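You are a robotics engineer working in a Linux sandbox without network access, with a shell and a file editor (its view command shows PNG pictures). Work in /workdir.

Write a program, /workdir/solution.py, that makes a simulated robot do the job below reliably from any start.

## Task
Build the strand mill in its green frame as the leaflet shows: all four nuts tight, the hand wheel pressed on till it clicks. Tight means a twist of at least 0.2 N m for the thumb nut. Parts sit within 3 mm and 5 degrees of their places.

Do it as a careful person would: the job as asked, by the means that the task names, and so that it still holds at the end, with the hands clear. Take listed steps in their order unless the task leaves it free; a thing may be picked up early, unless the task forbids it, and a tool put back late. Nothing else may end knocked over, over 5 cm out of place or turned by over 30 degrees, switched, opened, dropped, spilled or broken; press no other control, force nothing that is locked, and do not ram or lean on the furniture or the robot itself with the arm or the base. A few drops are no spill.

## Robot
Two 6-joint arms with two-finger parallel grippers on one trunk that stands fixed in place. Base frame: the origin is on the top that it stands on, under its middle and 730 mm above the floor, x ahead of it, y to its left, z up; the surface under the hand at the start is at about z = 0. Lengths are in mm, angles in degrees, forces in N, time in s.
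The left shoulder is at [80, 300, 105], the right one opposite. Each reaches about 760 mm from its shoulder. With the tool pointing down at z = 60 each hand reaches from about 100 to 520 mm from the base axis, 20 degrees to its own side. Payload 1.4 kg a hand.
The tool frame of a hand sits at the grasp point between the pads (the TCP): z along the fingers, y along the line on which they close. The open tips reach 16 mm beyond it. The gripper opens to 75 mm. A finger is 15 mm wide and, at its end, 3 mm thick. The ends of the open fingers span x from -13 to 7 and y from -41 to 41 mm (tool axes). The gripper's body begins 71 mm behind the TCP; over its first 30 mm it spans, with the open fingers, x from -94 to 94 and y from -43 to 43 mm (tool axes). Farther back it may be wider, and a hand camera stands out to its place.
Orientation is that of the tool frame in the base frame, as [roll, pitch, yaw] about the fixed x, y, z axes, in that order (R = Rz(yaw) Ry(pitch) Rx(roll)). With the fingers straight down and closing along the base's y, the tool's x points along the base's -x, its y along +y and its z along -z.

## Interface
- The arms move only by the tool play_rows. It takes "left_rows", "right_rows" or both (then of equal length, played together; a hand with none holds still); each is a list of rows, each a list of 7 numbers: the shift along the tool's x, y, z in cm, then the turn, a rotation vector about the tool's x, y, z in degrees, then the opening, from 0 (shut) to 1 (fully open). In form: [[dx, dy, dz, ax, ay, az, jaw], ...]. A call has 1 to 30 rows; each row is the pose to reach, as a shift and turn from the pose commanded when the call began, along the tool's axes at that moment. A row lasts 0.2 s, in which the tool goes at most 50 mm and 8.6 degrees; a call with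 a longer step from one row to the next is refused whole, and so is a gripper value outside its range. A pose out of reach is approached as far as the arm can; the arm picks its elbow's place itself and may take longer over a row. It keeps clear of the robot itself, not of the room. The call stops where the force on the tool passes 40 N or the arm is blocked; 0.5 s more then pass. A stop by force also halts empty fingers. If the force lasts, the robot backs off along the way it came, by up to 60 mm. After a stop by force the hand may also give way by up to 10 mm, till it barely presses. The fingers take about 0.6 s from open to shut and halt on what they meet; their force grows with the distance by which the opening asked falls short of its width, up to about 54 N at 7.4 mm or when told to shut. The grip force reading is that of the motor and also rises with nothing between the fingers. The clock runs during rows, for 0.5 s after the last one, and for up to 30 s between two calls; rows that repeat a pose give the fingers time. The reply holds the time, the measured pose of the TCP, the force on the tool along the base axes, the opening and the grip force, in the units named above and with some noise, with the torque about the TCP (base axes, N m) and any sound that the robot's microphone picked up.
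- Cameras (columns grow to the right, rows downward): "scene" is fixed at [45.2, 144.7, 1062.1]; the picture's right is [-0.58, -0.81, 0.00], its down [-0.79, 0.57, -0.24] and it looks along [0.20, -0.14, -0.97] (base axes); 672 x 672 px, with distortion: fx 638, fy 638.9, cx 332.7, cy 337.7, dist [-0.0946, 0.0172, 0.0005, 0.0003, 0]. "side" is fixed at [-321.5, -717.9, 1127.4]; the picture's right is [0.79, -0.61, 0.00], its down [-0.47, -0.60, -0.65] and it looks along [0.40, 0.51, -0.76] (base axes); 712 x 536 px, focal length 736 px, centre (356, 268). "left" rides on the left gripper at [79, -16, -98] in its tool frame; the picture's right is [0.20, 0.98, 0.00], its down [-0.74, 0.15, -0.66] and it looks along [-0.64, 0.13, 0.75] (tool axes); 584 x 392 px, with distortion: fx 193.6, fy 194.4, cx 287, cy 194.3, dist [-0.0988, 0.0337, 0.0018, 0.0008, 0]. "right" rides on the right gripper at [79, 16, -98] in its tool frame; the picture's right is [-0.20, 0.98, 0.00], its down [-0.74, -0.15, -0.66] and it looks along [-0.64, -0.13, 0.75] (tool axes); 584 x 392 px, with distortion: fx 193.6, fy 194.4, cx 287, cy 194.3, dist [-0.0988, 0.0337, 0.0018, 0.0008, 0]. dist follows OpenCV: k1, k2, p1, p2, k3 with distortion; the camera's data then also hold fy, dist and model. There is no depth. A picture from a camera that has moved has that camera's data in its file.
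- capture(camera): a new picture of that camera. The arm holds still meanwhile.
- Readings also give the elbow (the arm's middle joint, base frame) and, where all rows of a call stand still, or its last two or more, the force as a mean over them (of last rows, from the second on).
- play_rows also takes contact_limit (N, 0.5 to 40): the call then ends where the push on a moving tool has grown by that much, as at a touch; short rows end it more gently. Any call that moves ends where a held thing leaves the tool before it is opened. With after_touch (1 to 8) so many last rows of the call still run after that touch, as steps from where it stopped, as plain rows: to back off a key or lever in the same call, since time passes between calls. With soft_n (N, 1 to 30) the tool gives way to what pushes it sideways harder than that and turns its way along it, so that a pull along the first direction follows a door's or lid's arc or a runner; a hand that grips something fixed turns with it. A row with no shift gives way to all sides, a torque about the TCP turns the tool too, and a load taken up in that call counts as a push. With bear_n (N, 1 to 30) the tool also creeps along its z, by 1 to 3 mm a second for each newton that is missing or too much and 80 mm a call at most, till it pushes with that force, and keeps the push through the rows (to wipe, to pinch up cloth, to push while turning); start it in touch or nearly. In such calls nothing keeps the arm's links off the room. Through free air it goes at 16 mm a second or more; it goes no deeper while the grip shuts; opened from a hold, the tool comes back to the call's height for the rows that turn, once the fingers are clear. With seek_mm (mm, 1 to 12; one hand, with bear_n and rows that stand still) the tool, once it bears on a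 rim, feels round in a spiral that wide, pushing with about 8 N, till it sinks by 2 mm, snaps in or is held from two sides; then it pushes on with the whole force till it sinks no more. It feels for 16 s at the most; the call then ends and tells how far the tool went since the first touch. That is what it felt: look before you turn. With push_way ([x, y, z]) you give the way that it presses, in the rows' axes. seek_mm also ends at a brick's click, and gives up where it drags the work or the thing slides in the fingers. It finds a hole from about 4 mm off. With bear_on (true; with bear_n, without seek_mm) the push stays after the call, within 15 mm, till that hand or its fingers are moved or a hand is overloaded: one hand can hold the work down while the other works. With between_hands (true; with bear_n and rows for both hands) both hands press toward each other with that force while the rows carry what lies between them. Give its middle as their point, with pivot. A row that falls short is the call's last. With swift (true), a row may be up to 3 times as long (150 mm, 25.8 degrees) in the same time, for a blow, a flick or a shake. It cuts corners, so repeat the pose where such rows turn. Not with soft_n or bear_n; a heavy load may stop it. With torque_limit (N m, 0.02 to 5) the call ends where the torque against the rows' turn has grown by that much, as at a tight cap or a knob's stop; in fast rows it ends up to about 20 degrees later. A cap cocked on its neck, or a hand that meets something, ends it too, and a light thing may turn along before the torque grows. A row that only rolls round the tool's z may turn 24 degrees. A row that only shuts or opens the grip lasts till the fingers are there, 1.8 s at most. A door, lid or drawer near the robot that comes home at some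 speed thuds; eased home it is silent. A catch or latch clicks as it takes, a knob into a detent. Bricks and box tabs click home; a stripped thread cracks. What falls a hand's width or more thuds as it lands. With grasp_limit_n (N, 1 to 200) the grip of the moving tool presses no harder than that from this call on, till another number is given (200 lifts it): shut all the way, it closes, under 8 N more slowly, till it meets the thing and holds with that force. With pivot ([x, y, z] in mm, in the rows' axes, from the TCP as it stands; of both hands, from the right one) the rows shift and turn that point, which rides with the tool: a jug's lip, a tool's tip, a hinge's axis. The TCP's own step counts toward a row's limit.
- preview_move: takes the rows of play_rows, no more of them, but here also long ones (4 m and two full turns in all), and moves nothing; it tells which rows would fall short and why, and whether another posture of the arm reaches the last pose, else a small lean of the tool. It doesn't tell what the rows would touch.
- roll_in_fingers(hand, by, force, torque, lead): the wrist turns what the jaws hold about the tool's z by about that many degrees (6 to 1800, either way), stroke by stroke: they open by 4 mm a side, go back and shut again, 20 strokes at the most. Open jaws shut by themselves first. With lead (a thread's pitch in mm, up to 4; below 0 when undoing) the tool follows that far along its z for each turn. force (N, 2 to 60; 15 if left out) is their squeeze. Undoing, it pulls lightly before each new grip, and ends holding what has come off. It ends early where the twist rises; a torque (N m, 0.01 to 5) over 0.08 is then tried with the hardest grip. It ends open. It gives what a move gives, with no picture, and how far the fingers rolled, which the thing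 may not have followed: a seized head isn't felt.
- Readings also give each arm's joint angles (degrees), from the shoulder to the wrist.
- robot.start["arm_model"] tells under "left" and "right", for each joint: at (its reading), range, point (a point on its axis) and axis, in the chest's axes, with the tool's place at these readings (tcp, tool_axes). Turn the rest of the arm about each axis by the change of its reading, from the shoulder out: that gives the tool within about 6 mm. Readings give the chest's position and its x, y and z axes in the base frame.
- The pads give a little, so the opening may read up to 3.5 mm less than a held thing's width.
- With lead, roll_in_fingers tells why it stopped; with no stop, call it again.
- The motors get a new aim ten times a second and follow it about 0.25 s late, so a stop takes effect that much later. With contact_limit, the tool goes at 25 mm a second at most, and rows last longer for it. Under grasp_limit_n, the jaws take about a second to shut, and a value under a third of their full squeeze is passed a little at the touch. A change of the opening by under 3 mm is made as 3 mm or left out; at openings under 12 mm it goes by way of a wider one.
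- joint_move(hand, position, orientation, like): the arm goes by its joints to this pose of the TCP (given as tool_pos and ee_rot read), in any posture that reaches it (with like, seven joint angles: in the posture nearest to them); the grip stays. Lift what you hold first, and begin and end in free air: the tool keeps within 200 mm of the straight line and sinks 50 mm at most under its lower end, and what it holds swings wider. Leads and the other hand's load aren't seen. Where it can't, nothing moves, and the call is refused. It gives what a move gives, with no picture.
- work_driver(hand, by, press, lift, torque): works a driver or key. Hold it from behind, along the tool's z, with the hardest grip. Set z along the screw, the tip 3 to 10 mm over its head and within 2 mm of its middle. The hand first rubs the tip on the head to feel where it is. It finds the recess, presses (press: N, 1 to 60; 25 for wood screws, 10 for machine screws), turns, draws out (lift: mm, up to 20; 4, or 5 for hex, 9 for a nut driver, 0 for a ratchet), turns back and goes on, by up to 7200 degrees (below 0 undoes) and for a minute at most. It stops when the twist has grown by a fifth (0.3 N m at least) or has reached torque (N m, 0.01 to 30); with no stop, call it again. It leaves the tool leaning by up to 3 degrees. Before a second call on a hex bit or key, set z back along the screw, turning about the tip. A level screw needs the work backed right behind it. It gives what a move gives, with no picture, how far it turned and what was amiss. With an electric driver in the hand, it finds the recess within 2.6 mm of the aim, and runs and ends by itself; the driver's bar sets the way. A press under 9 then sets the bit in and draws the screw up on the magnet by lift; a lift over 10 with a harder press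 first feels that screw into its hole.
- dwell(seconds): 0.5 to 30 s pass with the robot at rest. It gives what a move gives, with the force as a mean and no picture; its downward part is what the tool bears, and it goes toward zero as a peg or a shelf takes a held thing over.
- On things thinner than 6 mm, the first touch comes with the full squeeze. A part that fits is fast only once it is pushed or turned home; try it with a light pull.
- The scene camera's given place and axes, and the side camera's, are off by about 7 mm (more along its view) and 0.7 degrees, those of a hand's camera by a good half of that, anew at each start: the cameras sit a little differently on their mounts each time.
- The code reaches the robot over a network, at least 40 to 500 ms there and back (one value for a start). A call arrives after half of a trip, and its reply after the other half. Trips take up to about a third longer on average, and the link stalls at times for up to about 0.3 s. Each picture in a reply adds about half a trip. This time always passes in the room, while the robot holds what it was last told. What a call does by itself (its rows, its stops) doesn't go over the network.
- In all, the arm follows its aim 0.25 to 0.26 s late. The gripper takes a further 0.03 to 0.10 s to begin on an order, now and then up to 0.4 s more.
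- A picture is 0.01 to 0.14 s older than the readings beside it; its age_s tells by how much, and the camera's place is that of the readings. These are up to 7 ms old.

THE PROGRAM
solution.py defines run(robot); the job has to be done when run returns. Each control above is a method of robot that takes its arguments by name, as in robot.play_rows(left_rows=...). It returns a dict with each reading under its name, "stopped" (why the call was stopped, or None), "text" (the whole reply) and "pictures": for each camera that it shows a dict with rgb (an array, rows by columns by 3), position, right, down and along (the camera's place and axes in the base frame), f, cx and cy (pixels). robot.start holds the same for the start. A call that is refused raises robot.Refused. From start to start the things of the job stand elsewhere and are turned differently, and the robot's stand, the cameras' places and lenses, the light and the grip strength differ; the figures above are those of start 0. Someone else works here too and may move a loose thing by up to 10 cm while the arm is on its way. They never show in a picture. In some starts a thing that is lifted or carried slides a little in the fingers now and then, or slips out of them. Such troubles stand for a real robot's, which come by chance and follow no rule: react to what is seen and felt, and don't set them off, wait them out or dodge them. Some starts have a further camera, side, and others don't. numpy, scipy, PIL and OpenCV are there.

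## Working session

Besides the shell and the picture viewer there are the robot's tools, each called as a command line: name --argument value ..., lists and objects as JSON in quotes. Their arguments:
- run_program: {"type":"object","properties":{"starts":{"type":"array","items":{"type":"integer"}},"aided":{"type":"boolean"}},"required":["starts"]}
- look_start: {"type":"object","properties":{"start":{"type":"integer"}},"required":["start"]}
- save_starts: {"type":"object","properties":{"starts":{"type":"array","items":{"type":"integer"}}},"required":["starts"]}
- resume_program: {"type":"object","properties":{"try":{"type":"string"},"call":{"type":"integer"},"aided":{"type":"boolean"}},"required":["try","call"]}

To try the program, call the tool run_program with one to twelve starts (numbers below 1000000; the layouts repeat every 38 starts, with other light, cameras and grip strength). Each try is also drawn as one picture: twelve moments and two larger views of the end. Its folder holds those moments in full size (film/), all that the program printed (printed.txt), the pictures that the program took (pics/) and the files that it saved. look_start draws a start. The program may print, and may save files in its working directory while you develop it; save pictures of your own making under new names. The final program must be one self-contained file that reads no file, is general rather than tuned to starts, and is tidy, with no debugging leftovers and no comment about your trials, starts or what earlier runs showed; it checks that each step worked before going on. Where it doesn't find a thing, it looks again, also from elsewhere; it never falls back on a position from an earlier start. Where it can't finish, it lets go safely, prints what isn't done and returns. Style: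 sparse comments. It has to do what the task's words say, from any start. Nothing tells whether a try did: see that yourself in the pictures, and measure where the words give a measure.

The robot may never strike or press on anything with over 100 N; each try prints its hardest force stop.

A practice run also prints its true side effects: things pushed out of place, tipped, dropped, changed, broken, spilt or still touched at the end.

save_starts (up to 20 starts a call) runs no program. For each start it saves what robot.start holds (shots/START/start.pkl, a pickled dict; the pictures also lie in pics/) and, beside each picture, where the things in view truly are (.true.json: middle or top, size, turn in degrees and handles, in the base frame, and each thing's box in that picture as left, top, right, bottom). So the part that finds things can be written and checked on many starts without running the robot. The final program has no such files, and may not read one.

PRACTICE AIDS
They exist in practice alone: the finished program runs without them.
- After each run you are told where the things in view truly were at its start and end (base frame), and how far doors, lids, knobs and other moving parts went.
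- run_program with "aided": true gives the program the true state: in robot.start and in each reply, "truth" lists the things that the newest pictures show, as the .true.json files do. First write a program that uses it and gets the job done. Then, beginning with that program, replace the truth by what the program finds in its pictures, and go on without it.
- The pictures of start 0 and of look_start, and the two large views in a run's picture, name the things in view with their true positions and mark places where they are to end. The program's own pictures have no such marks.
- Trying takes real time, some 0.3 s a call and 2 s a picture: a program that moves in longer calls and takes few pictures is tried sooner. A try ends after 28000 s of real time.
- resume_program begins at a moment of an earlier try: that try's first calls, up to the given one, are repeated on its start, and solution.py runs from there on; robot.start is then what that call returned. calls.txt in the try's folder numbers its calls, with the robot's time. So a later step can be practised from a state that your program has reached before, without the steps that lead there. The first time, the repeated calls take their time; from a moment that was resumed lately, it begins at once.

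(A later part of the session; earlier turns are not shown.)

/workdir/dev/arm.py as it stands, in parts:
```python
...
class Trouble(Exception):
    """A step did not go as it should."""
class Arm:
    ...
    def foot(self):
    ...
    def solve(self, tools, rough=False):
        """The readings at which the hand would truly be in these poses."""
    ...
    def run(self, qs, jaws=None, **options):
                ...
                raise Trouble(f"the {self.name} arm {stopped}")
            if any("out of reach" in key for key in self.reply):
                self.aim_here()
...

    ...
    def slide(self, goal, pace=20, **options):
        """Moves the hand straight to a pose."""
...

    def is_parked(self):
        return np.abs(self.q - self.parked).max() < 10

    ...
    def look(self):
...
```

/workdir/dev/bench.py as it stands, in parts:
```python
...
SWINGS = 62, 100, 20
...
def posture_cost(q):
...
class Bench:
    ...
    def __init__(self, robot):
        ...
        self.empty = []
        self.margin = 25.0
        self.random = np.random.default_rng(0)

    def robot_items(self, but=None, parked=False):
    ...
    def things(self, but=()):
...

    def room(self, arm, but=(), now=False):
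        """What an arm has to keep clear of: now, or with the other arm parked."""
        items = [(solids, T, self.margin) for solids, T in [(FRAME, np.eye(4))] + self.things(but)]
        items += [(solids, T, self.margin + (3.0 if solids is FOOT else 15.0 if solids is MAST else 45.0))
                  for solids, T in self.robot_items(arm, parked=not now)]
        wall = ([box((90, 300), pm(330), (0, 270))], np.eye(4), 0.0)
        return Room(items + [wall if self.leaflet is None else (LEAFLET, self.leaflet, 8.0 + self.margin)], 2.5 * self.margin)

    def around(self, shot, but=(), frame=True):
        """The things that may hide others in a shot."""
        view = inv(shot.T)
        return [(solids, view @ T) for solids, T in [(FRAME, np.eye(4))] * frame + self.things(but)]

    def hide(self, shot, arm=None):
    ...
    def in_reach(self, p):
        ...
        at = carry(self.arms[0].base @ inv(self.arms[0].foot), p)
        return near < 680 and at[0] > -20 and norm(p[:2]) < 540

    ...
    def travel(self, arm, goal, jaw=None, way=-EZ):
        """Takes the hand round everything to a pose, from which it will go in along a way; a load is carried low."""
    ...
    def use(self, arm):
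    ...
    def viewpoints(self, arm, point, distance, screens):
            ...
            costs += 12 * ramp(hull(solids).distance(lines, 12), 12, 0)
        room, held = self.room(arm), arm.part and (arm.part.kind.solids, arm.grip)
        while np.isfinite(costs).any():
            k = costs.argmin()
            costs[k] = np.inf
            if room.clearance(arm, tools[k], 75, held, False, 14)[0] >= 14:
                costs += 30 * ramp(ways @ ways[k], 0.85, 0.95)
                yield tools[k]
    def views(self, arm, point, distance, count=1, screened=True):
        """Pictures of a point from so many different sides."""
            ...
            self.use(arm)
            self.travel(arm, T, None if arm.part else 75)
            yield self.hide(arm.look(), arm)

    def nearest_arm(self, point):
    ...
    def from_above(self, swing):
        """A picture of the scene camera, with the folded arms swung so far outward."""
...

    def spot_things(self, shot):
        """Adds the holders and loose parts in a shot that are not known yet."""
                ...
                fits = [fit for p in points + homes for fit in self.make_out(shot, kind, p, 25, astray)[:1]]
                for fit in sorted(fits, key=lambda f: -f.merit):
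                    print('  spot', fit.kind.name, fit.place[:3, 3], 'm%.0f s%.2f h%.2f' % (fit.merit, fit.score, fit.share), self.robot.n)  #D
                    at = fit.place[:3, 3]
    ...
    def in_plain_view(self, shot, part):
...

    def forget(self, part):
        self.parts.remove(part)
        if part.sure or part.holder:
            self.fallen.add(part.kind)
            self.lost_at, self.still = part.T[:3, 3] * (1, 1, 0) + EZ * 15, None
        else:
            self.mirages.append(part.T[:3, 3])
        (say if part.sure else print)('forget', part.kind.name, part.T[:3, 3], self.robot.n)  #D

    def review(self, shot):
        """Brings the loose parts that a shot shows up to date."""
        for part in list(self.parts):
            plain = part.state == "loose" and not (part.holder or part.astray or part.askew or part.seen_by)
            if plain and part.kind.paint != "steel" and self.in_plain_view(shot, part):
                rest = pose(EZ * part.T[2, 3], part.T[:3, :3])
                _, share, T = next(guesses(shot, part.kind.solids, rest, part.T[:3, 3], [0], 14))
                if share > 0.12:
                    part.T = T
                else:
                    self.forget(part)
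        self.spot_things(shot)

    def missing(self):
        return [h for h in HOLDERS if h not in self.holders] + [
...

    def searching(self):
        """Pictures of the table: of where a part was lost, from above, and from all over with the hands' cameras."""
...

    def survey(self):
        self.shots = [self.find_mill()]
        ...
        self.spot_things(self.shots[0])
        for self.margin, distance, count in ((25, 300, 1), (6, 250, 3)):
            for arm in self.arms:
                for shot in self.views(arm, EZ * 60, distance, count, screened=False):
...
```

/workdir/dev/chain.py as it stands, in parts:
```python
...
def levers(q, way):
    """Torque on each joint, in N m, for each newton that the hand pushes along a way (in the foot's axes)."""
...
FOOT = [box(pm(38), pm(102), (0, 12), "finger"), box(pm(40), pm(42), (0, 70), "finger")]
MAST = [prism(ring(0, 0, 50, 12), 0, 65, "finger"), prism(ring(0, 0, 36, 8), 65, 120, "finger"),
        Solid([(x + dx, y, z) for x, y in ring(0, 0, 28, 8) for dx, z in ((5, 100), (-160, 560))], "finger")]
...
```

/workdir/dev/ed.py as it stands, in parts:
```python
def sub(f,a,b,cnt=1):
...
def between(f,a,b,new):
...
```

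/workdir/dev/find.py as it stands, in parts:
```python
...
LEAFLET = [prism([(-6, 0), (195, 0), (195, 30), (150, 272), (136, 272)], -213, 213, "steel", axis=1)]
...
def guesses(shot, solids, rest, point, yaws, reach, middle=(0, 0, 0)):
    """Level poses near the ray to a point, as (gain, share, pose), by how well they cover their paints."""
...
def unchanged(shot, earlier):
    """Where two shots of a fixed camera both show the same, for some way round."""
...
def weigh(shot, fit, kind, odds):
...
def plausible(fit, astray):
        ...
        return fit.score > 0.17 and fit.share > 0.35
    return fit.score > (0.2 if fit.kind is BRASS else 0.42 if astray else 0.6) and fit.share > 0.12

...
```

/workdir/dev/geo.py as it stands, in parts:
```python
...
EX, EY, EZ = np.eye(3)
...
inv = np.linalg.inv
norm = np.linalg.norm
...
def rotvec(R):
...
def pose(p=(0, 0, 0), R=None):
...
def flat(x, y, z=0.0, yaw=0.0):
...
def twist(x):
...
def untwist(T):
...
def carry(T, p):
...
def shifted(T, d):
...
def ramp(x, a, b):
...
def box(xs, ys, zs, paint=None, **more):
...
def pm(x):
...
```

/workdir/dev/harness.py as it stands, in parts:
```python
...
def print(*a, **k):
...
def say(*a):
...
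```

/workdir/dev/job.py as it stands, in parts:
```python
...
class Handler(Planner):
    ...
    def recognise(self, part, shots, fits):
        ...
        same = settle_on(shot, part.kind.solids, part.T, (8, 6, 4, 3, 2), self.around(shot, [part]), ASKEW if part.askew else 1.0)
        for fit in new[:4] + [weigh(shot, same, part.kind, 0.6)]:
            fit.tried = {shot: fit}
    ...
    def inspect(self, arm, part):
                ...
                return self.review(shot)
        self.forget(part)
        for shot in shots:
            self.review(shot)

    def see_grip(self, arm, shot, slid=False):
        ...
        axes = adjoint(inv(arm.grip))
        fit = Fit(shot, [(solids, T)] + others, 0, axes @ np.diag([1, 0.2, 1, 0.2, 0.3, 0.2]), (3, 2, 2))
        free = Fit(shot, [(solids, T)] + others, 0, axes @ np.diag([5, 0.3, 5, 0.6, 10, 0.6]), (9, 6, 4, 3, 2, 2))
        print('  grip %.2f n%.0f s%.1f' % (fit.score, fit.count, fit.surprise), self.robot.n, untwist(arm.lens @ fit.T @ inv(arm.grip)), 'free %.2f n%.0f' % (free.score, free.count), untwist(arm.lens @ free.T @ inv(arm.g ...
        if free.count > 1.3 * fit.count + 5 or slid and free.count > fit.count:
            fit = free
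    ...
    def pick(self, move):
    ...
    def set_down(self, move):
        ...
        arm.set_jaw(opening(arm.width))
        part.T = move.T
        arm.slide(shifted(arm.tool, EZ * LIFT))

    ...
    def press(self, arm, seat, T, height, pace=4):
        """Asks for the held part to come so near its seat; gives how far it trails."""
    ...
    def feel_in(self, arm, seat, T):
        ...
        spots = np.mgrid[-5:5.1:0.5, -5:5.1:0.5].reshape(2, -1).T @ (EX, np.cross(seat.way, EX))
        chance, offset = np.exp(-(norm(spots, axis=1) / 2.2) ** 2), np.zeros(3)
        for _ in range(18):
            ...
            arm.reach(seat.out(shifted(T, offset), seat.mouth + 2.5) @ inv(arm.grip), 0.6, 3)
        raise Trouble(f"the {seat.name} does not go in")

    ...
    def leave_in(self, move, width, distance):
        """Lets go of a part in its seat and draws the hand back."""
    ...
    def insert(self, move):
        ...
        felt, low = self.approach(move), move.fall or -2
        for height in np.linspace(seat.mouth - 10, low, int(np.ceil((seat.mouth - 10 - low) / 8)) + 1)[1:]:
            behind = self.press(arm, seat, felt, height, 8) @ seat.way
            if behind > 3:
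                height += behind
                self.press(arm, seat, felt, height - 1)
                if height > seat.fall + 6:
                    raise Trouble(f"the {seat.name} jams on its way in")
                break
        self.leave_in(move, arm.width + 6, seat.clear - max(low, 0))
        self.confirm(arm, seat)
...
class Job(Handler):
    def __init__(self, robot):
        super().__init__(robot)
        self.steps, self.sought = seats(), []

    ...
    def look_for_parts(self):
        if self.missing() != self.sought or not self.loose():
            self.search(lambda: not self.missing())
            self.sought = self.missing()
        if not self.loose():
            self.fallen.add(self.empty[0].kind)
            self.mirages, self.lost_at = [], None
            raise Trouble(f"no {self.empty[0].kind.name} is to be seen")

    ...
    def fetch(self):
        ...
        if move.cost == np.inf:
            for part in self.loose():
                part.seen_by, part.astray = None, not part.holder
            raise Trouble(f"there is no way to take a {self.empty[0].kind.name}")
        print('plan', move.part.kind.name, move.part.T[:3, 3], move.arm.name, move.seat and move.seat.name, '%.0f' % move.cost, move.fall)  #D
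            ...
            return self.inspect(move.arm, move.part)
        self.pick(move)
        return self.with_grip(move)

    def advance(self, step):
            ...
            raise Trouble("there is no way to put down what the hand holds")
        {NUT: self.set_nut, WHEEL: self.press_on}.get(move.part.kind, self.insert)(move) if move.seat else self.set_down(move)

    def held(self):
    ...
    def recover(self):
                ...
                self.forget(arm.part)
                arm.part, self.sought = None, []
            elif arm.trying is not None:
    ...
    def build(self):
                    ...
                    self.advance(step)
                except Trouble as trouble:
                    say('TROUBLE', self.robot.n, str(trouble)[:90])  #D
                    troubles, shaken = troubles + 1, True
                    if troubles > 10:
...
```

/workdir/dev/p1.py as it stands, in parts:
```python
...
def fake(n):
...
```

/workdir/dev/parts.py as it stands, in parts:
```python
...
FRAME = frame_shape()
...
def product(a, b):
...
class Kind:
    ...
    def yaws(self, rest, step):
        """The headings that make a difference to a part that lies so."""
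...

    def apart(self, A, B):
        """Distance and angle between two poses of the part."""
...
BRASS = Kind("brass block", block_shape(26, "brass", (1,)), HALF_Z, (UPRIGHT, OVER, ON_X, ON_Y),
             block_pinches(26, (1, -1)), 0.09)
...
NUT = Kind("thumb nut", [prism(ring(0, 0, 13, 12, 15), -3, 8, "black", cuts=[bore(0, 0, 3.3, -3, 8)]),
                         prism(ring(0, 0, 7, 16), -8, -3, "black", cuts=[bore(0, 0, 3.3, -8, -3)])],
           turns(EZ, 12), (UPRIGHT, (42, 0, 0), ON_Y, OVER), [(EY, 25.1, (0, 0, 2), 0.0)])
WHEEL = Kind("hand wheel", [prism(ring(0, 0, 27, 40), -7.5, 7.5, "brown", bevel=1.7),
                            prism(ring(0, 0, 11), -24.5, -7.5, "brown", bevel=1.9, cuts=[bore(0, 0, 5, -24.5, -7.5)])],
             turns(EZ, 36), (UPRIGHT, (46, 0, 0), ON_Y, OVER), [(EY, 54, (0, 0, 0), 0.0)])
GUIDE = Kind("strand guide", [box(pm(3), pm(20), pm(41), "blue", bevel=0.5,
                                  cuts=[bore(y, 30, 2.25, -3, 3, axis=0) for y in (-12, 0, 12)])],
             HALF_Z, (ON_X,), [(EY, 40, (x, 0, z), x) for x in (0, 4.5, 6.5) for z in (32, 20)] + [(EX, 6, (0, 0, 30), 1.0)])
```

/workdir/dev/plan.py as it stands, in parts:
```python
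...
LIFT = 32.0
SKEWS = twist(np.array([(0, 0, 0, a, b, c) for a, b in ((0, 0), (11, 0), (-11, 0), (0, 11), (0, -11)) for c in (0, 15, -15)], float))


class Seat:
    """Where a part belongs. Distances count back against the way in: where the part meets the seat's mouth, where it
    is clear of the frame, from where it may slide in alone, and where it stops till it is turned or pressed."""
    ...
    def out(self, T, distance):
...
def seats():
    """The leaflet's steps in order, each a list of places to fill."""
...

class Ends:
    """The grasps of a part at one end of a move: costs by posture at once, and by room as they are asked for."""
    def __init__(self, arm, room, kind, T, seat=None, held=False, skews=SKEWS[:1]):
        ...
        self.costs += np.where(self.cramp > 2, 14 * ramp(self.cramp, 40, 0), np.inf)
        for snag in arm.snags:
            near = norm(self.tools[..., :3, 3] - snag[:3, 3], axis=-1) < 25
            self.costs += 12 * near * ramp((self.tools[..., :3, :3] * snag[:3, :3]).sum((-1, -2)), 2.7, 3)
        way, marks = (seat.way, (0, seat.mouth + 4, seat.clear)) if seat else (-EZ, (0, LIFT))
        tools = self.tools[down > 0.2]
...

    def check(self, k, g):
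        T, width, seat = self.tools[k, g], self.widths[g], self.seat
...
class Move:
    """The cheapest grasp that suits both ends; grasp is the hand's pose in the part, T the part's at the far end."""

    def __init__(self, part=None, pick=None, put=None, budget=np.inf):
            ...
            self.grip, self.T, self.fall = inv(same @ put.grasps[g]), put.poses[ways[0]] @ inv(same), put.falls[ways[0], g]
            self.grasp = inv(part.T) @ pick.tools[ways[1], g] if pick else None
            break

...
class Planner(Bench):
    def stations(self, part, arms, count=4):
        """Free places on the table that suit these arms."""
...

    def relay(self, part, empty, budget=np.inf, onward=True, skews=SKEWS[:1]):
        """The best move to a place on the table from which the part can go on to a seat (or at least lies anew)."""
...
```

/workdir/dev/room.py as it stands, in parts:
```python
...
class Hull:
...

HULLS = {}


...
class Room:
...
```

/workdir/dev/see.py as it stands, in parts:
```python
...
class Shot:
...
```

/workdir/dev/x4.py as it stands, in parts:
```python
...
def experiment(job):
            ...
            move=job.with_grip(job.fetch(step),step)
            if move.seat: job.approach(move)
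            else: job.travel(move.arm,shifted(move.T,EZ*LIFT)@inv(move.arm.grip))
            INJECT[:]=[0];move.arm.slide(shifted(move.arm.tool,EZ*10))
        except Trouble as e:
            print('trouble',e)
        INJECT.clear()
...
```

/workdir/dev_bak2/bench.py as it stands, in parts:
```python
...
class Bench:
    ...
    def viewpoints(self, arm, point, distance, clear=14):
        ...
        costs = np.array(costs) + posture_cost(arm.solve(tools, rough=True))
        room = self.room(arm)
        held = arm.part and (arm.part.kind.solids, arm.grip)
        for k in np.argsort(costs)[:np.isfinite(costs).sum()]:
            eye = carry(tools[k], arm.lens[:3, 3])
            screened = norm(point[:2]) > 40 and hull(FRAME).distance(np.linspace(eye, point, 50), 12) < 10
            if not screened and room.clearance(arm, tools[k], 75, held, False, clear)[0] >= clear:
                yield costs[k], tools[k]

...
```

```bash
cd /workdir/dev; cat > e1.py <<'E'
from ed import *
# arm
sub('arm.py','''            if any("out of reach" in key for key in self.reply):''','''            if np.abs(steps).max() > 0.01 and any("out of reach" in key for key in self.reply):''')
# fence
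sub('room.py','''HULLS = {}
''','''# The wall behind the table, what hangs on it, and the neighbouring tables' things.
BEYOND = [[box((385, 600), pm(900), (0, 700))], [box((60, 600), pm(900), (560, 700))]] + [
    [box(pm(600), (s * 740, s * 900), (0, 240))] for s in (-1, 1)]
HULLS = {}
''')
between('bench.py','    def room(self, arm','    def around(','''    def room(self, arm, but=(), now=False):
        """What an arm has to keep clear of: now, or with the other arm parked."""
        items = [(FRAME, np.eye(4), self.margin)] + [(solids, np.eye(4), 0.0) for solids in BEYOND]
        loose = [p for p in self.parts if p.state == "loose" and not p.holder and p not in but]
        items += [(solids, T, self.margin) for solids, T in self.things([*but, *loose])]
        items += [(p.kind.solids, p.T, self.margin - self.squeeze) for p in loose]
        items += [(solids, T, self.margin + (3.0 if solids is FOOT else 15.0 if solids is MAST else 45.0))
                  for solids, T in self.robot_items(arm, parked=not now)]
        unseen = ([box((90, 300), pm(330), (0, 270))], np.eye(4), 0.0)
        items.append(unseen if self.leaflet is None else (LEAFLET, self.leaflet, 8.0 + self.margin - 2 * self.squeeze))
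        return Room(items, 2.5 * self.margin)

''')
sub('bench.py','''        self.margin = 25.0
''','''        self.margin, self.squeeze = 25.0, 0.0
''')
sub('bench.py','''        return near < 680 and at[0] > -20 and norm(p[:2]) < 540''','''        return near < 680 and at[0] > -20 and norm(p[:2]) < 600 and p[0] < 330''')
sub('bench.py','''        room, held = self.room(arm), arm.part and (arm.part.kind.solids, arm.grip)
        while np.isfinite(costs).any():
            k = costs.argmin()
            costs[k] = np.inf
            if room.clearance(arm, tools[k], 75, held, False, 14)[0] >= 14:
''','''        room = self.room(arm)
        costs += 10 * ramp(own_room(inv(arm.foot) @ tools), 50, 20) + arm.qualms(tools)
        while np.isfinite(costs).any():
            k = costs.argmin()
            costs[k] = np.inf
            if room.clearance(arm, tools[k], 75, None, False, 14)[0] >= 14:
''')
sub('bench.py','''            self.travel(arm, T, None if arm.part else 75)
            yield self.hide(arm.look(), arm)
''','''            try:
                self.travel(arm, T, 75)
            except Trouble as trouble:
                say('no view', trouble, self.robot.n)  #D
                arm.snags.append(T)
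                continue
            yield self.hide(arm.look(), arm)
''')
sub('bench.py','''            except Trouble as trouble:
                say('no view', trouble, self.robot.n)  #D
''','''            except Trouble:
                say('no view', traceback.format_exc()[-90:], self.robot.n)  #D
''')
sub('arm.py','''    def is_parked(self):''','''    def qualms(self, tools):
        """A cost for poses near those that have given trouble."""
        return sum(12 * (norm(tools[..., :3, 3] - snag[:3, 3], axis=-1) < 25)
                   * ramp((tools[..., :3, :3] * snag[:3, :3]).sum((-1, -2)), 2.7, 3) for snag in self.snags)

    def is_parked(self):''')
between('plan.py','        for snag in arm.snags:','        way, marks =','''        self.costs += arm.qualms(self.tools)
''')
# prior for dropped parts
sub('bench.py','''                for fit in sorted(fits, key=lambda f: -f.merit):
''','''                for fit in sorted(fits, key=lambda f: -f.merit * self.odds_at(f.place[:3, 3])):
''')
sub('bench.py','''    def spot_things(self, shot):''','''    def odds_at(self, point):
        return 1.0 if self.lost_at is None else 1 / (1 + (norm(point - self.lost_at) / 250) ** 2)

    def spot_things(self, shot):''')
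between('bench.py','    def forget(self, part):','    def missing(self):','''    def forget(self, part):
        self.parts.remove(part)
        if part.sure or part.holder:
            self.fallen.add(part.kind)
            self.lost_at, self.still = part.T[:3, 3] * (1, 1, 0) + EZ * 15, None
        (say if part.sure else print)('forget', part.kind.name, part.T[:3, 3], self.robot.n)  #D

    def review(self, shot):
        """Brings the loose parts that a shot shows up to date; one is gone where only the bare table shows."""
        for part in list(self.parts):
            if part.state == "loose" and not part.holder and self.in_plain_view(shot, part):
                colours = shot.rgb[silhouette(shot, [(part.kind.solids, inv(shot.T) @ part.T)], 2) & ~shot.hidden]
                low, high = np.percentile(colours, (10, 90), axis=0)
                print('  review', part.kind.name, part.T[:3, 3], '%.2f' % (low / high).min())  #D
                if (low / high).min() > 0.75 and low.min() > 0.5:
                    self.forget(part)
                elif not (part.astray or part.askew or part.seen_by) and part.kind.paint != "steel":
                    rest = pose(EZ * part.T[2, 3], part.T[:3, :3])
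                    _, share, T = next(guesses(shot, part.kind.solids, rest, part.T[:3, 3], [0], 14))
                    part.T = T if share > 0.2 else part.T
        self.spot_things(shot)

''')
between('bench.py','    def searching(self):','    def survey(self):','''    def glances(self):
        """Pictures from above, and of where a part was lost."""
        self.use(None)
        shot = self.from_above(SWINGS[0])
        self.still = unchanged(shot, self.overhead)
        yield shot
        if self.lost_at is not None:
            yield from self.views(self.nearest_arm(self.lost_at), self.lost_at, 200, 2)
            self.use(None)
        yield from map(self.from_above, SWINGS[1:])

    def search(self, kind):
        """Glances round for all that is missing, and goes over the table from near by while one of a kind is."""
        for shot in self.glances():
            self.review(shot)
            if not self.missing():
                return
        spots = [np.array([x, y, 15.0]) for y in range(-480, 481, 160) for x in (-300, -110, 80)]
        for spot in sorted(filter(self.in_reach, spots), key=lambda p: -self.odds_at(p)):
            for shot in self.views(self.nearest_arm(spot), spot, 260, int(kind in self.missing())):
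                self.review(shot)

''')
sub('bench.py','''        for self.margin, distance, count in ((25, 300, 1), (6, 250, 3)):
''','''        for margin, distance, count in ((25.0, 300, 1), (6.0, 250, 3)):
            self.margin = margin
''')
sub('find.py','''(0.2 if fit.kind is BRASS else 0.42 if astray else 0.6)''','''(0.2 if fit.kind is BRASS else 0.35 if fit.kind is WHEEL else 0.42 if astray else 0.6)''')
# job
sub('job.py','''        self.forget(part)
        for shot in shots:''','''        self.forget(part)
        if not part.sure:
            self.mirages.append(part.T[:3, 3])
        for shot in shots:''')
sub('job.py','''[weigh(shot, same, part.kind, 0.6)]''','''[weigh(shot, same, part.kind, 1.1 if part.sure else 0.6)]''')
between('job.py','        fit = Fit(shot, [(solids, T)] + others, 0, axes @ np.diag([1, 0.2','        if free.count > 1.3','''        fit, moved, turned = (Fit(shot, [(solids, T)] + others, 0, axes @ np.diag(doubt), reaches) for doubt, reaches in (
            ((1, 0.2, 1, 0.2, 0.3, 0.2), (3, 2, 2)), ((5, 0.3, 5, 0.3, 0.5, 0.3), (9, 6, 4, 3, 2, 2)),
            ((5, 0.3, 5, 0.6, 6, 0.6), (9, 6, 4, 3, 2, 2))))
        free = turned if turned.count > 1.12 * moved.count else moved
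        print('  grip %.2f n%.0f s%.1f' % (fit.score, fit.count, fit.surprise), self.robot.n, untwist(arm.lens @ fit.T @ inv(arm.grip)), 'free %.2f n%.0f' % (free.score, free.count), untwist(arm.lens @ free.T @ inv(arm.grip)))  #D
''')
between('job.py','        chance, offset = np.exp(','        raise Trouble(f"the {seat.name} does not go in")','''        chance, offset, lead = np.exp(-(norm(spots, axis=1) / 2.2) ** 2), np.zeros(3), np.zeros(3)
        for _ in range(18):
            path = []
            for height in seat.mouth - np.arange(-1, 12, 2.5):
                lag = self.press(arm, seat, shifted(T, offset + lead), height)
                behind = lag @ seat.way
                met = offset + lead - lag + seat.way * behind
                if seat.mouth - height - behind > (3.3 if seat.kind is NUT else 6):
                    return shifted(T, met)
                path = [met] if behind < 1.2 else path + [met]
                if behind < 1.2 and height > seat.mouth - 2:
                    lead = np.clip(lead + 0.8 * (offset - met), -3, 3)
                if behind > 2.5 and height < seat.mouth:
                    break
            chance *= 1 - 0.9 * np.exp(-(norm(spots[:, None] - np.array(path), axis=2).min(1) / 1.2) ** 2)
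            chance *= 1 - 0.3 * np.exp(-norm(spots - offset, axis=1) ** 2)
            say('peck', seat.name, offset[[0, 1 + (seat.kind is WHEEL)]], met[[0, 1 + (seat.kind is WHEEL)]], '%.1f' % (height + behind - seat.mouth), self.robot.n)  #D
            offset = spots[chance.argmax()]
            arm.slide(seat.out(shifted(T, offset + lead), seat.mouth + 5) @ inv(arm.grip), 8)
''')
between('job.py','''        for height in np.linspace(seat.mouth - 10, low''','        self.leave_in(move, arm.width + 6','''        for height in np.linspace(seat.mouth - 10, low, int(np.ceil((seat.mouth - 10 - low) / 8)) + 1)[1:]:
            behind = self.press(arm, seat, felt, height, 8) @ seat.way
            if behind > 4.5:
                break
        if behind > 3:
            self.press(arm, seat, felt, height + behind - 1)
            if height + behind > seat.fall + 6:
                raise Trouble(f"the {seat.name} jams on its way in")
''')
between('job.py','        if self.missing() != self.sought','        if not self.loose():\n            self.fallen','''        kind = self.empty[0].kind
        if self.missing() and self.sought != (self.missing(), kind in self.missing()) or not self.loose():
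            self.search(kind)
            self.sought = self.missing(), kind in self.missing()
''')
sub('job.py','''            self.fallen.add(self.empty[0].kind)
            self.mirages, self.lost_at = [], None
            raise Trouble(f"no {self.empty[0].kind.name} is to be seen")''','''            self.fallen.add(kind)
            self.mirages, self.lost_at = [], None
            raise Trouble(f"no {kind.name} is to be seen")''')
sub('job.py','self.steps, self.sought = seats(), []','self.steps, self.sought = seats(), None')
sub('job.py','arm.part, self.sought = None, []','arm.part = self.sought = None')
sub('job.py','''            for part in self.loose():
                part.seen_by, part.astray = None, not part.holder
''','''            self.squeeze = min(self.squeeze + 3, 6)
            for part in self.loose():
                part.seen_by, part.astray = None, not part.holder
''')
sub('job.py','''        self.pick(move)
''','''        self.pick(move)
        self.squeeze = 0.0
''')
sub('job.py','''        {NUT: self.set_nut, WHEEL: self.press_on}.get(move.part.kind, self.insert)(move) if move.seat else self.set_down(move)
''','''        if move.seat:
            {NUT: self.set_nut, WHEEL: self.press_on}.get(move.part.kind, self.insert)(move)
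        else:
            self.set_down(move)
''')
E
python3 e1.py; cat ed.py p1.py
```

```text
def sub(f,a,b,cnt=1):
    s=open(f).read(); assert s.count(a)>=1,(f,a); assert cnt!=1 or s.count(a)==1,(f,a,s.count(a)); open(f,'w').write(s.replace(a,b))
def between(f,a,b,new):
    s=open(f).read(); i=s.index(a); j=s.index(b,i) if b else len(s); open(f,'w').write(s[:i]+new+s[j:])
exec(open('/workdir/dev/lib.py').read())
import f2,io,contextlib
class FakeRobot:
    def preview_move(s,**k):return {'text':''}
KN={'brass':BRASS,'spacer':SPACER,'steel':STEEL,'red':RED,'clamp':BAR,'nut':NUT,'wheel':WHEEL,'guide':GUIDE}
def truthM(th):
    g=[t for t in th if 'guide' in t['name']][0]
    return flat(*g['centre'][:2],0,g['yaw']+90)@flat(0,320)
def true_parts(th,Mt):
    out=[]
    for x in th:
        k=[v for n,v in KN.items() if n in x['name']]
        if not k:continue
        k=k[0];c=carry(inv(Mt),np.array(x['centre']));yaw=x['yaw']+90-heading(Mt)
        if k in(STEEL,RED):T=pose((c[0],335,25))
        elif k is WHEEL:T=flat(c[0],c[1],25)
        else:T=flat(*c,yaw)@pose(R=rot(OVER if x['tilt']>120 else UPRIGHT))
        out.append(Part(k,T))
    return out
def fake(n):
    r=FakeRobot();r.start=pickle.load(open(f'../shots/{n}/start.pkl','rb'))
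    with contextlib.redirect_stdout(io.StringIO()):b=Job(r)
    th=f2.truth(n);Mt=truthM(th);b.margin=0
    for a in b.arms:a.origin=inv(Mt)@a.base;a.q=a.parked
    b.parts=true_parts(th,Mt);b.leaflet=f2.R[n][2] if n!=6 else flat(160,0)
    b.holders={HOLDERS[0]:flat(-50,335),HOLDERS[1]:flat(0,-320),HOLDERS[2]:flat(30,-185)}
    return b
if __name__=='__main__':
  for n in map(int,sys.argv[1:]) if sys.argv[1:] else f2.R:
    b=fake(n);o=[];t=time.time()
    for step in b.steps:
        for _ in range(10):
            empty=[s for s in step if not s.part]
            if not empty:break
            parts=[p for p in b.parts if p.state=='loose' and p.kind is step[0].kind]
            if not parts:o.append('none');break
            m=b.plan(parts,empty)
            if m.cost==np.inf:o.append(step[0].kind.name[:3]+':----');break
            o.append('%s%s:%s%.0f'%('' if m.seat else '>',m.part.kind.name[:3],m.arm.name[0].upper(),m.cost)+('/%d'%m.fall if m.fall else ''))
            m.part.T=m.T
            if m.seat:m.seat.part=m.part;m.part.state='placed'
    print(n,*o,'%.0fs'%(time.time()-t),flush=True)
```

```bash
cd /workdir/dev; cat > e2.py <<'E'
from ed import *
between('plan.py','SKEWS = twist','class Seat','''SKEWS = twist(np.array([(0, 0, 0, a, b, c) for a, b in ((0, 0), (11, 0), (-11, 0), (0, 11), (0, -11)) for c in (0, 15, -15)], float))
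TILTS = twist(np.array([(0, 0, 0, a, b, 0) for a, b in ((0, 0), (18, 0), (-18, 0), (0, 18), (0, -18))], float))


''')
between('plan.py','class Ends:','    def check(self, k, g)','''def skewed(T):
    """Poses that the fingers may take a part to be in, as it will give way to them."""
    return pose(T[:3, 3]) @ SKEWS @ pose(R=T[:3, :3])


def tipped(kind, place, rest):
    """Poses on the table from which a part falls into a rest."""
    poses = place @ TILTS @ rest
    poses[:, 2, 3] -= carry(poses, kind.corners)[..., 2].min(1)
    return poses


class Ends:
    """The grasps of a part at one end of a move: costs by posture at once, and by room as they are asked for.
    Where the part may have several poses, the others cost so much for each degree from the first."""

    def __init__(self, arm, room, kind, poses, seat=None, held=False, among=True, price=1.0):
        self.arm, self.room, self.kind, self.seat = arm, room, kind, seat
        self.grasps, self.widths, self.extra = (inv(arm.grip)[None], [arm.width], 0) if held else (
            kind.grasps, kind.widths, kind.costs)
        poses = np.reshape(poses, (-1, 4, 4))
        self.T, self.same, self.poses = poses[0], np.tile(kind.same, (len(poses), 1, 1)), product(poses, kind.same)
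        self.tools = self.poses[:, None] @ self.grasps
        self.costs, self.cramp = np.full((2, *self.tools.shape[:2]), np.inf)
        self.checked, self.falls = np.zeros(self.costs.shape, bool), np.zeros(self.costs.shape)
        usable = (self.tools[..., 2, 2] < -0.2) & among
        if usable.any():
            self.cramp[usable] = own_room(inv(arm.foot) @ self.tools[usable])
            self.costs[usable] = self.posture_costs(self.tools[usable], self.cramp[usable])
            self.costs += np.repeat(price * norm(rotvec(inv(poses[0]) @ poses), axis=1), len(kind.same))[:, None]

    def posture_costs(self, tools, cramp):
        arm, seat = self.arm, self.seat
        costs = (np.degrees(np.arccos(np.minimum(-tools[:, 2, 2], 1))) / 28) ** 2
        if seat and seat.kind is WHEEL:
            wrist = levers(arm.solve(tools, rough=True), seat.way @ arm.foot[:3, :3])[:, 3:]
            costs = costs / 4 + (norm(wrist, axis=1) / 0.06) ** 2
        costs += 8 * ramp(tools[:, 2, 0], 0.1, 0.7) + np.where(cramp > 2, 14 * ramp(cramp, 40, 0), np.inf) + arm.qualms(tools)
        way, marks = (seat.way, (0, seat.mouth + 4, seat.clear)) if seat else (-EZ, (0, LIFT))
        return costs + np.max([posture_cost(arm.solve(shifted(tools, -way * d), rough=True)) for d in marks], 0)

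''')
sub('plan.py','''            self.grasp = inv(part.T) @ pick.tools[ways[1], g] if pick else None
''','''            self.rest = put.T @ put.same[ways[0]] @ inv(same)
            self.grasp = inv(part.T) @ pick.tools[ways[1], g] if pick else None
''')
sub('plan.py','''"""The cheapest grasp that suits both ends; grasp is the hand's pose in the part, T the part's at the far end."""''',
'''"""The cheapest grasp that suits both ends. grasp is the hand's pose in the part, T the part's at the far end,
    and rest the part's once it is let go."""''')
between('plan.py','    def relay(self',None,'''    def relay(self, part, empty, budget=np.inf, onward=True, skew=False):
        """The best move to a place on the table from which the part can go on to a seat, or else lies a better way up."""
        kind, best = part.kind, Move()
        rooms = {arm: self.room(arm, [part]) for arm in self.arms}
        picks = {arm: None for arm in self.arms if arm.part} or {
            arm: Ends(arm, rooms[arm], kind, skewed(part.T) if skew else part.T) for arm in self.arms}
        puts = {arm: [Ends(arm, rooms[arm], kind, seat.T, seat) for seat in empty] for arm in self.arms if onward}
        pairs = itertools.product(picks, self.arms) if onward else zip(picks, picks)
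        routes = [(first, second, spot) for first, second in pairs for spot in self.stations(part, {first, second})]
        wanted = empty[0].T if kind is BRASS and empty else kind.rests[0]
        extras = [kind.turnover(rest, part.T if onward or not empty else wanted) / 4 for rest in kind.rests]
        for extra, rest in sorted(zip(extras, kind.rests), key=lambda pair: pair[0]):
            options = []
            for (first, second, spot), yaw in itertools.product(routes, kind.yaws(rest, 30)):
                pick, poses = picks[first], tipped(kind, flat(*spot[:2], 0, yaw), rest)
                if extra + 6 > min(budget, best.cost) or rooms[first].distance(kind.solids, shifted(poses[:1], EZ * 10), False)[0] < 9:
                    continue
                taking = pick.costs.min(0) if pick else 0.0
                down = Ends(first, rooms[first], kind, poses if kind.turnover(rest, part.T) > 25 else poses[0],
                            held=not pick, among=np.isfinite(taking), price=0.25)
                bound = (taking + down.costs.min(0) + down.extra).min()
                if bound + extra < min(budget, best.cost):
                    up = Ends(second, rooms[second], kind, poses[0]) if onward else None
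                    later = min((up.costs.min(0) + put.costs.min(0) + up.extra).min() for put in puts[second]) if onward else 0
                    options.append((bound + later + extra, later + extra, pick, down, up))
            for bound, later, pick, down, up in sorted(options, key=lambda option: option[0]):
                if not bound < min(budget, best.cost) - 2:
                    break
                move = Move(part, pick, down, min(budget, best.cost) - later)
                move.cost += extra
                if onward and move.cost < np.inf:
                    move.cost += min(Move(part, up, put, min(budget, best.cost) - move.cost) for put in puts[up.arm]).cost
                best = min(best, move)
        return best

    def plan(self, parts, empty):
        best = self.direct(parts, empty, [arm for arm in self.arms if arm.part] or self.arms)
        for limit, onward, skew in ((24, True, False), (70, True, True), (999, False, True)):
            for part in parts:
                if best.cost > limit:
                    move = self.relay(part, empty, best.cost - 12, onward, skew)
                    move.cost += 12
                    best = min(best, move)
        return best
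''')
sub('parts.py','''    def apart(self, A, B):''','''    def turnover(self, A, B):
        """The angle between the ways up of two poses of the part."""
        return np.degrees(np.arccos(min(1, ((A @ self.same)[:, 2, :3] @ B[2, :3]).max())))

    def apart(self, A, B):''')
sub('job.py','''        part.T = move.T
        arm.slide(shifted(arm.tool, EZ * LIFT))''','''        part.T, part.astray = move.rest, part.kind.turnover(move.rest, part.kind.rests[0]) > 5 or not np.allclose(move.T, move.rest)
        arm.slide(shifted(arm.tool, EZ * LIFT))''')
E
python3 e2.py; sed -i 's/m.part.T=m.T$/m.part.T=m.rest/' p1.py; cat > p4.py <<'E'
"""tumbled parts: p4.py layouts..."""
exec(open('p1.py').read().split("if __name__")[0])
rng=np.random.default_rng(int(sys.argv[1]))
for n in map(int,sys.argv[2:]):
  for si in (0,2,4,5,6,7,8):
    kind=seats()[si][0].kind
    for k,rest in enumerate(kind.rests):
        b=fake(n)
        for step in b.steps[:si]:
            for s in step:
                p=[p for p in b.parts if p.state=='loose' and p.kind is s.kind]
                if p:p[0].T,p[0].state,s.part=s.T,'placed',p[0]
        part=[p for p in b.parts if p.state=='loose' and p.kind is kind]
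        if not part:continue
        part=part[0];empty=b.steps[si][1:] or b.steps[si]
        if kind.turnover(rest,empty[0].T if kind is BRASS else kind.rests[0])<5 and kind is not GUIDE:continue
        room=Room([(s,T,0) for s,T in [(FRAME,np.eye(4)),(LEAFLET,b.leaflet)]+b.things([part])+b.robot_items(parked=True)],-9)
        while True:
            part.T=flat(rng.uniform(-200,130),rng.uniform(-260,260),0,rng.uniform(0,360))@rest
            if room.distance(kind.solids,part.T[None])[0]>3:break
        o=[];t=time.time();at=part.T[:2,3].round()
        for _ in range(5):
            m=b.plan([part],empty)
            if m.cost==np.inf and b.squeeze<6:b.squeeze+=3;o.append('sq');continue
            if m.cost==np.inf:o.append('----');break
            b.squeeze=0
            o.append('%s%.0f'%(m.arm.name[0].upper(),m.cost)+('' if m.seat else '>%d%s'%(np.argmin([kind.turnover(m.rest,r) for r in kind.rests]),'' if np.allclose(m.T,m.rest) else 't')))
            part.T=m.rest
            if m.seat:break
        print(n,kind.name[:6],si,'rest',k,at,*o,'%.0fs'%(time.time()-t),flush=True)
E
(timeout 560 python3 p4.py 1 2 > o1.txt 2>&1 &  timeout 560 python3 p4.py 2 5 > o2.txt 2>&1; wait); cat o1.txt o2.txt
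```

```text
2 brass  0 rest 1 [-31. 234.] L60>2t L12 3s
2 brass  0 rest 2 [113. -98.] R31>2 R12 1s
2 brass  0 rest 3 [ 73. -47.] R68>3 L67>0t R8 10s
2 spacer 2 rest 1 [-191.  132.] L11 0s
2 spacer 2 rest 2 [ -50. -190.] R61>0t R3 4s
2 brass  4 rest 0 [-133. -124.] R62>2t L13 2s
2 brass  4 rest 2 [117. 117.] L37>2 L13 4s
2 brass  4 rest 3 [-109. -176.] L64>1t R3 2s
2 clamp  5 rest 1 [-187.   15.] R57>1 L41>1 L42>1 L42>1 L42>1 25s
2 thumb  6 rest 1 [-179.   73.] L3 0s
2 thumb  6 rest 2 [-151.  166.] L18 0s
2 thumb  6 rest 3 [-137. -218.] sq sq ---- 23s
2 hand w 7 rest 1 [ 84. 196.] R11 0s
2 hand w 7 rest 2 [-110. -256.] R15 0s
2 hand w 7 rest 3 [ 38. 174.] L66>3 L69>2t R8 51s
2 strand 8 rest 0 [-129.   72.] R27 2s
5 brass  0 rest 1 [-138. -231.] R65>2t R16 5s
5 brass  0 rest 2 [  9. 243.] L28>2 L16 2s
5 brass  0 rest 3 [-31. 203.] L88>0t L10 6s
5 spacer 2 rest 1 [-133.  200.] L12 0s
5 spacer 2 rest 2 [80. 75.] L60>2 R62>0t L3 17s
5 brass  4 rest 0 [74. -1.] R72>0 R60>2t R13 21s
5 brass  4 rest 2 [-167. -240.] R13 0s
5 brass  4 rest 3 [-143. -166.] R64>1t L5 4s
5 clamp  5 rest 1 [-163. -250.] R41>1 L41>1 L41>1 L41>1 L41>1 18s
5 thumb  6 rest 1 [-167.  -26.] R2 0s
5 thumb  6 rest 2 [-33. 242.] L10 0s
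5 thumb  6 rest 3 [-102.  222.] sq sq ---- 28s
5 hand w 7 rest 1 [-196. -106.] R5 0s
5 hand w 7 rest 2 [124. -28.] sq R42>2 L7 39s
5 hand w 7 rest 3 [-184.  -57.] R66>3 R68>2t L7 56s
5 strand 8 rest 0 [-131.  -31.] L26 1s
```

```bash
cd /workdir/dev && wc -l geo.py see.py parts.py chain.py room.py find.py arm.py bench.py plan.py job.py && cat parts.py
```

```text
   127 geo.py
   283 see.py
   115 parts.py
    96 chain.py
    80 room.py
   187 find.py
   217 arm.py
   359 bench.py
   204 plan.py
   474 job.py
  2142 total

# ---------------------------------------------------------------- the kit, in the mill's axes:
# x from the guide's pocket toward the towers, y along the rollers (the wheel is at -y), z up

TOWER_Y, STUD_X, SLOT_Z, POST_Z, STUD_Z, POCKET_X = 45.0, 26.0, 45.3, 128.3, 147.2, -58.0
SHAFT_END = -78.5
TIP, PAD = 16.0, 6.0


def frame_shape():
    solids = [box((-74.8, 49.8), pm(79.8), (0.6, 11.2), "green", bevel=1.5),
              box((-68, -48), pm(27), (11.2, 31.9), "green", bevel=1.5, cuts=[box((-61.6, -54.4), pm(20.6), (16, 31.9))])]
    for s in (-1, 1):
        ys = s * 39, s * 51
        solids.append(box(pm(37), ys, (11.2, SLOT_Z), "green", bevel=1.5))
        for t in (-1, 1):
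            solids += [box((t * 10.3, t * 37), ys, (SLOT_Z, POST_Z), "green", bevel=1.5),
                       prism(ring(t * STUD_X, s * TOWER_Y, 2.9, 16), POST_Z, STUD_Z, "steel"),
                       prism(ring(t * 50.5 - 12.5, s * 68, 6.7, 6), 11.2, 15.9, "steel")]
    return solids


def block_shape(height, paint, grooves):
    cuts = [box((s * 9.9, s * 14.4), pm(6.42), pm(height / 2)) for s in (-1, 1)]
    cuts += [prism([(x, s * (height / 2 + z)) for x, z in ring(0, 0, 5.5, 20) if z < 1e-6], *pm(9.35), axis=1)
             for s in grooves]
    return [box(pm(14.4), pm(9.35), pm(height / 2), paint, bevel=0.4, cuts=cuts)]


def roller_shape(paint, end):
    return [prism(ring(0, 0, 15, 32), -34, 34, paint, axis=1, bevel=0.5),
            prism(ring(0, 0, 5), end, 56.5, "steel", axis=1, bevel=0.8)]


def bore(x, y, r, lo, hi, axis=2):
    return prism(ring(x, y, r, 16), lo, hi, axis=axis)


FRAME = frame_shape()
CRADLE = [box(pm(55), pm(60), (0, 6), "wood")] + [
    box(pm(52), (s * 42, s * 50), (6, 26), "wood", cuts=[box((x - 6, x + 6), (s * 42, s * 50), (20, 26)) for x in pm(32)])
    for s in (-1, 1)]
RACK = [box(pm(29), pm(52), (0, 4.6), "wood")] + [box((s * 12, s * 18), pm(50), (4.6, 14), "wood") for s in (-1, 1)]
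STAND = [box(pm(16), pm(36), (0, 19.8), "wood", bevel=1)]


def turns(axis, count):
    return np.array([pose(R=rot(axis * 360 * k / count)) for k in range(count)])


def product(a, b):
    return (a[:, None] @ b).reshape(-1, 4, 4)


class Kind:
    """A sort of part: its shape, the turns that leave it the same, how it can lie and how it can be pinched."""

    def __init__(self, name, solids, same, rests, pinches, mass=0.0):
        self.name, self.solids, self.same, self.mass = name, solids, same, mass
        self.paint = solids[0].paint
        self.corners = np.vstack([s.points for s in solids])
        self.size = norm(self.corners, axis=1).max()
        self.rests = [pose(EZ * -(self.corners @ rot(v).T)[:, 2].min(), rot(v)) for v in rests]
        grasps, widths, costs = [], [], []
        for axis, width, spot, cost in pinches:
            along = EY if axis[2] else EZ
            start = np.column_stack([np.cross(axis, along), axis, along])
            for angle in np.arange(0, 360, 7.5):
                R = rot(axis * angle) @ start
                grasps.append(pose(np.array(spot) - (TIP - PAD) * R[:, 2], R))
                widths.append(width)
                costs.append(cost)
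        self.grasps, self.widths, self.costs = np.array(grasps), np.array(widths), np.array(costs)

    def yaws(self, rest, step):
        """The headings that make a difference to a part that lies so."""
        up = rest[2, :3]
        return range(0, 360 // (self.same[:, :3, :3] @ up @ up > 0.999).sum(), step)

    def turnover(self, A, B):
        """The angle between the ways up of two poses of the part."""
        return np.degrees(np.arccos(min(1, ((A @ self.same)[:, 2, :3] @ B[2, :3]).max())))

    def apart(self, A, B):
        """Distance and angle between two poses of the part."""
        return norm(A[:3, 3] - B[:3, 3]), norm(rotvec(inv(A) @ B @ self.same), axis=1).min()


def block_pinches(height, ends):
    return [(EY, 18.8, (0, 0, s * (height / 2 - depth)), 0.0) for s in ends for depth in (4, 7)] + [
        (EY, 18.8, (0, 0, 0), 0.5), (EX, 29, (0, 0, 0), 6.0), (EZ, height, (0, 0, 0), 6.0)]


HALF_X, HALF_Y, HALF_Z = (turns(axis, 2) for axis in np.eye(3))
UPRIGHT, OVER, ON_X, ON_Y = (0, 0, 0), (0, 180, 0), (0, 90, 0), (90, 0, 0)
BRASS = Kind("brass block", block_shape(26, "brass", (1,)), HALF_Z, (UPRIGHT, OVER, ON_X, ON_Y),
             block_pinches(26, (1, -1)), 0.09)
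SPACER = Kind("spacer block", block_shape(31, "black", (1, -1)), product(HALF_Z, HALF_Y), (UPRIGHT, ON_X, ON_Y),
              block_pinches(31, (1,)))
STEEL = Kind("steel roller", roller_shape("steel", SHAFT_END), turns(EY, 36), (UPRIGHT,),
             [(s * EX, 30, (0, y, 0), abs(y) / 10) for s in (1, -1) for y in (0, -10, 10)], 0.4)
RED = Kind("red roller", roller_shape("red", -56.5), product(turns(EY, 36), HALF_Z), (UPRIGHT,),
           [(EX, 30, (0, y, 0), abs(y) / 10) for y in (0, -10, 10)], 0.12)
BAR = Kind("clamp bar", [box(pm(38), pm(9), pm(4), "steel", bevel=0.5, cuts=[bore(x, 0, 3.9, -4, 4) for x in pm(STUD_X)])],
           product(HALF_Z, HALF_Y), (UPRIGHT, ON_Y),
           [(EY, 18, (0, 0, 3), 0.0), (EY, 18, (7, 0, 3), 4.0), (EY, 18, (0, 0, 5.5), 4.0), (EZ, 8, (0, 4, 0), 6.0)], 0.08)
NUT = Kind("thumb nut", [prism(ring(0, 0, 13, 12, 15), -3, 8, "black", cuts=[bore(0, 0, 3.3, -3, 8)]),
                         prism(ring(0, 0, 7, 16), -8, -3, "black", cuts=[bore(0, 0, 3.3, -8, -3)])],
           turns(EZ, 12), (UPRIGHT, (42, 0, 0), ON_Y, OVER), [(EY, 25.1, (0, 0, 2), 0.0)])
WHEEL = Kind("hand wheel", [prism(ring(0, 0, 27, 40), -7.5, 7.5, "brown", bevel=1.7),
                            prism(ring(0, 0, 11), -24.5, -7.5, "brown", bevel=1.9, cuts=[bore(0, 0, 5, -24.5, -7.5)])],
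             turns(EZ, 36), (UPRIGHT, (46, 0, 0), ON_Y, OVER), [(EY, 54, (0, 0, 0), 0.0)])
GUIDE = Kind("strand guide", [box(pm(3), pm(20), pm(41), "blue", bevel=0.5,
                                  cuts=[bore(y, 30, 2.25, -3, 3, axis=0) for y in (-12, 0, 12)])],
             HALF_Z, (ON_X,), [(EY, 40, (x, 0, z), x) for x in (0, 4.5, 6.5) for z in (32, 20)] + [(EX, 6, (0, 0, 30), 1.0)])
```

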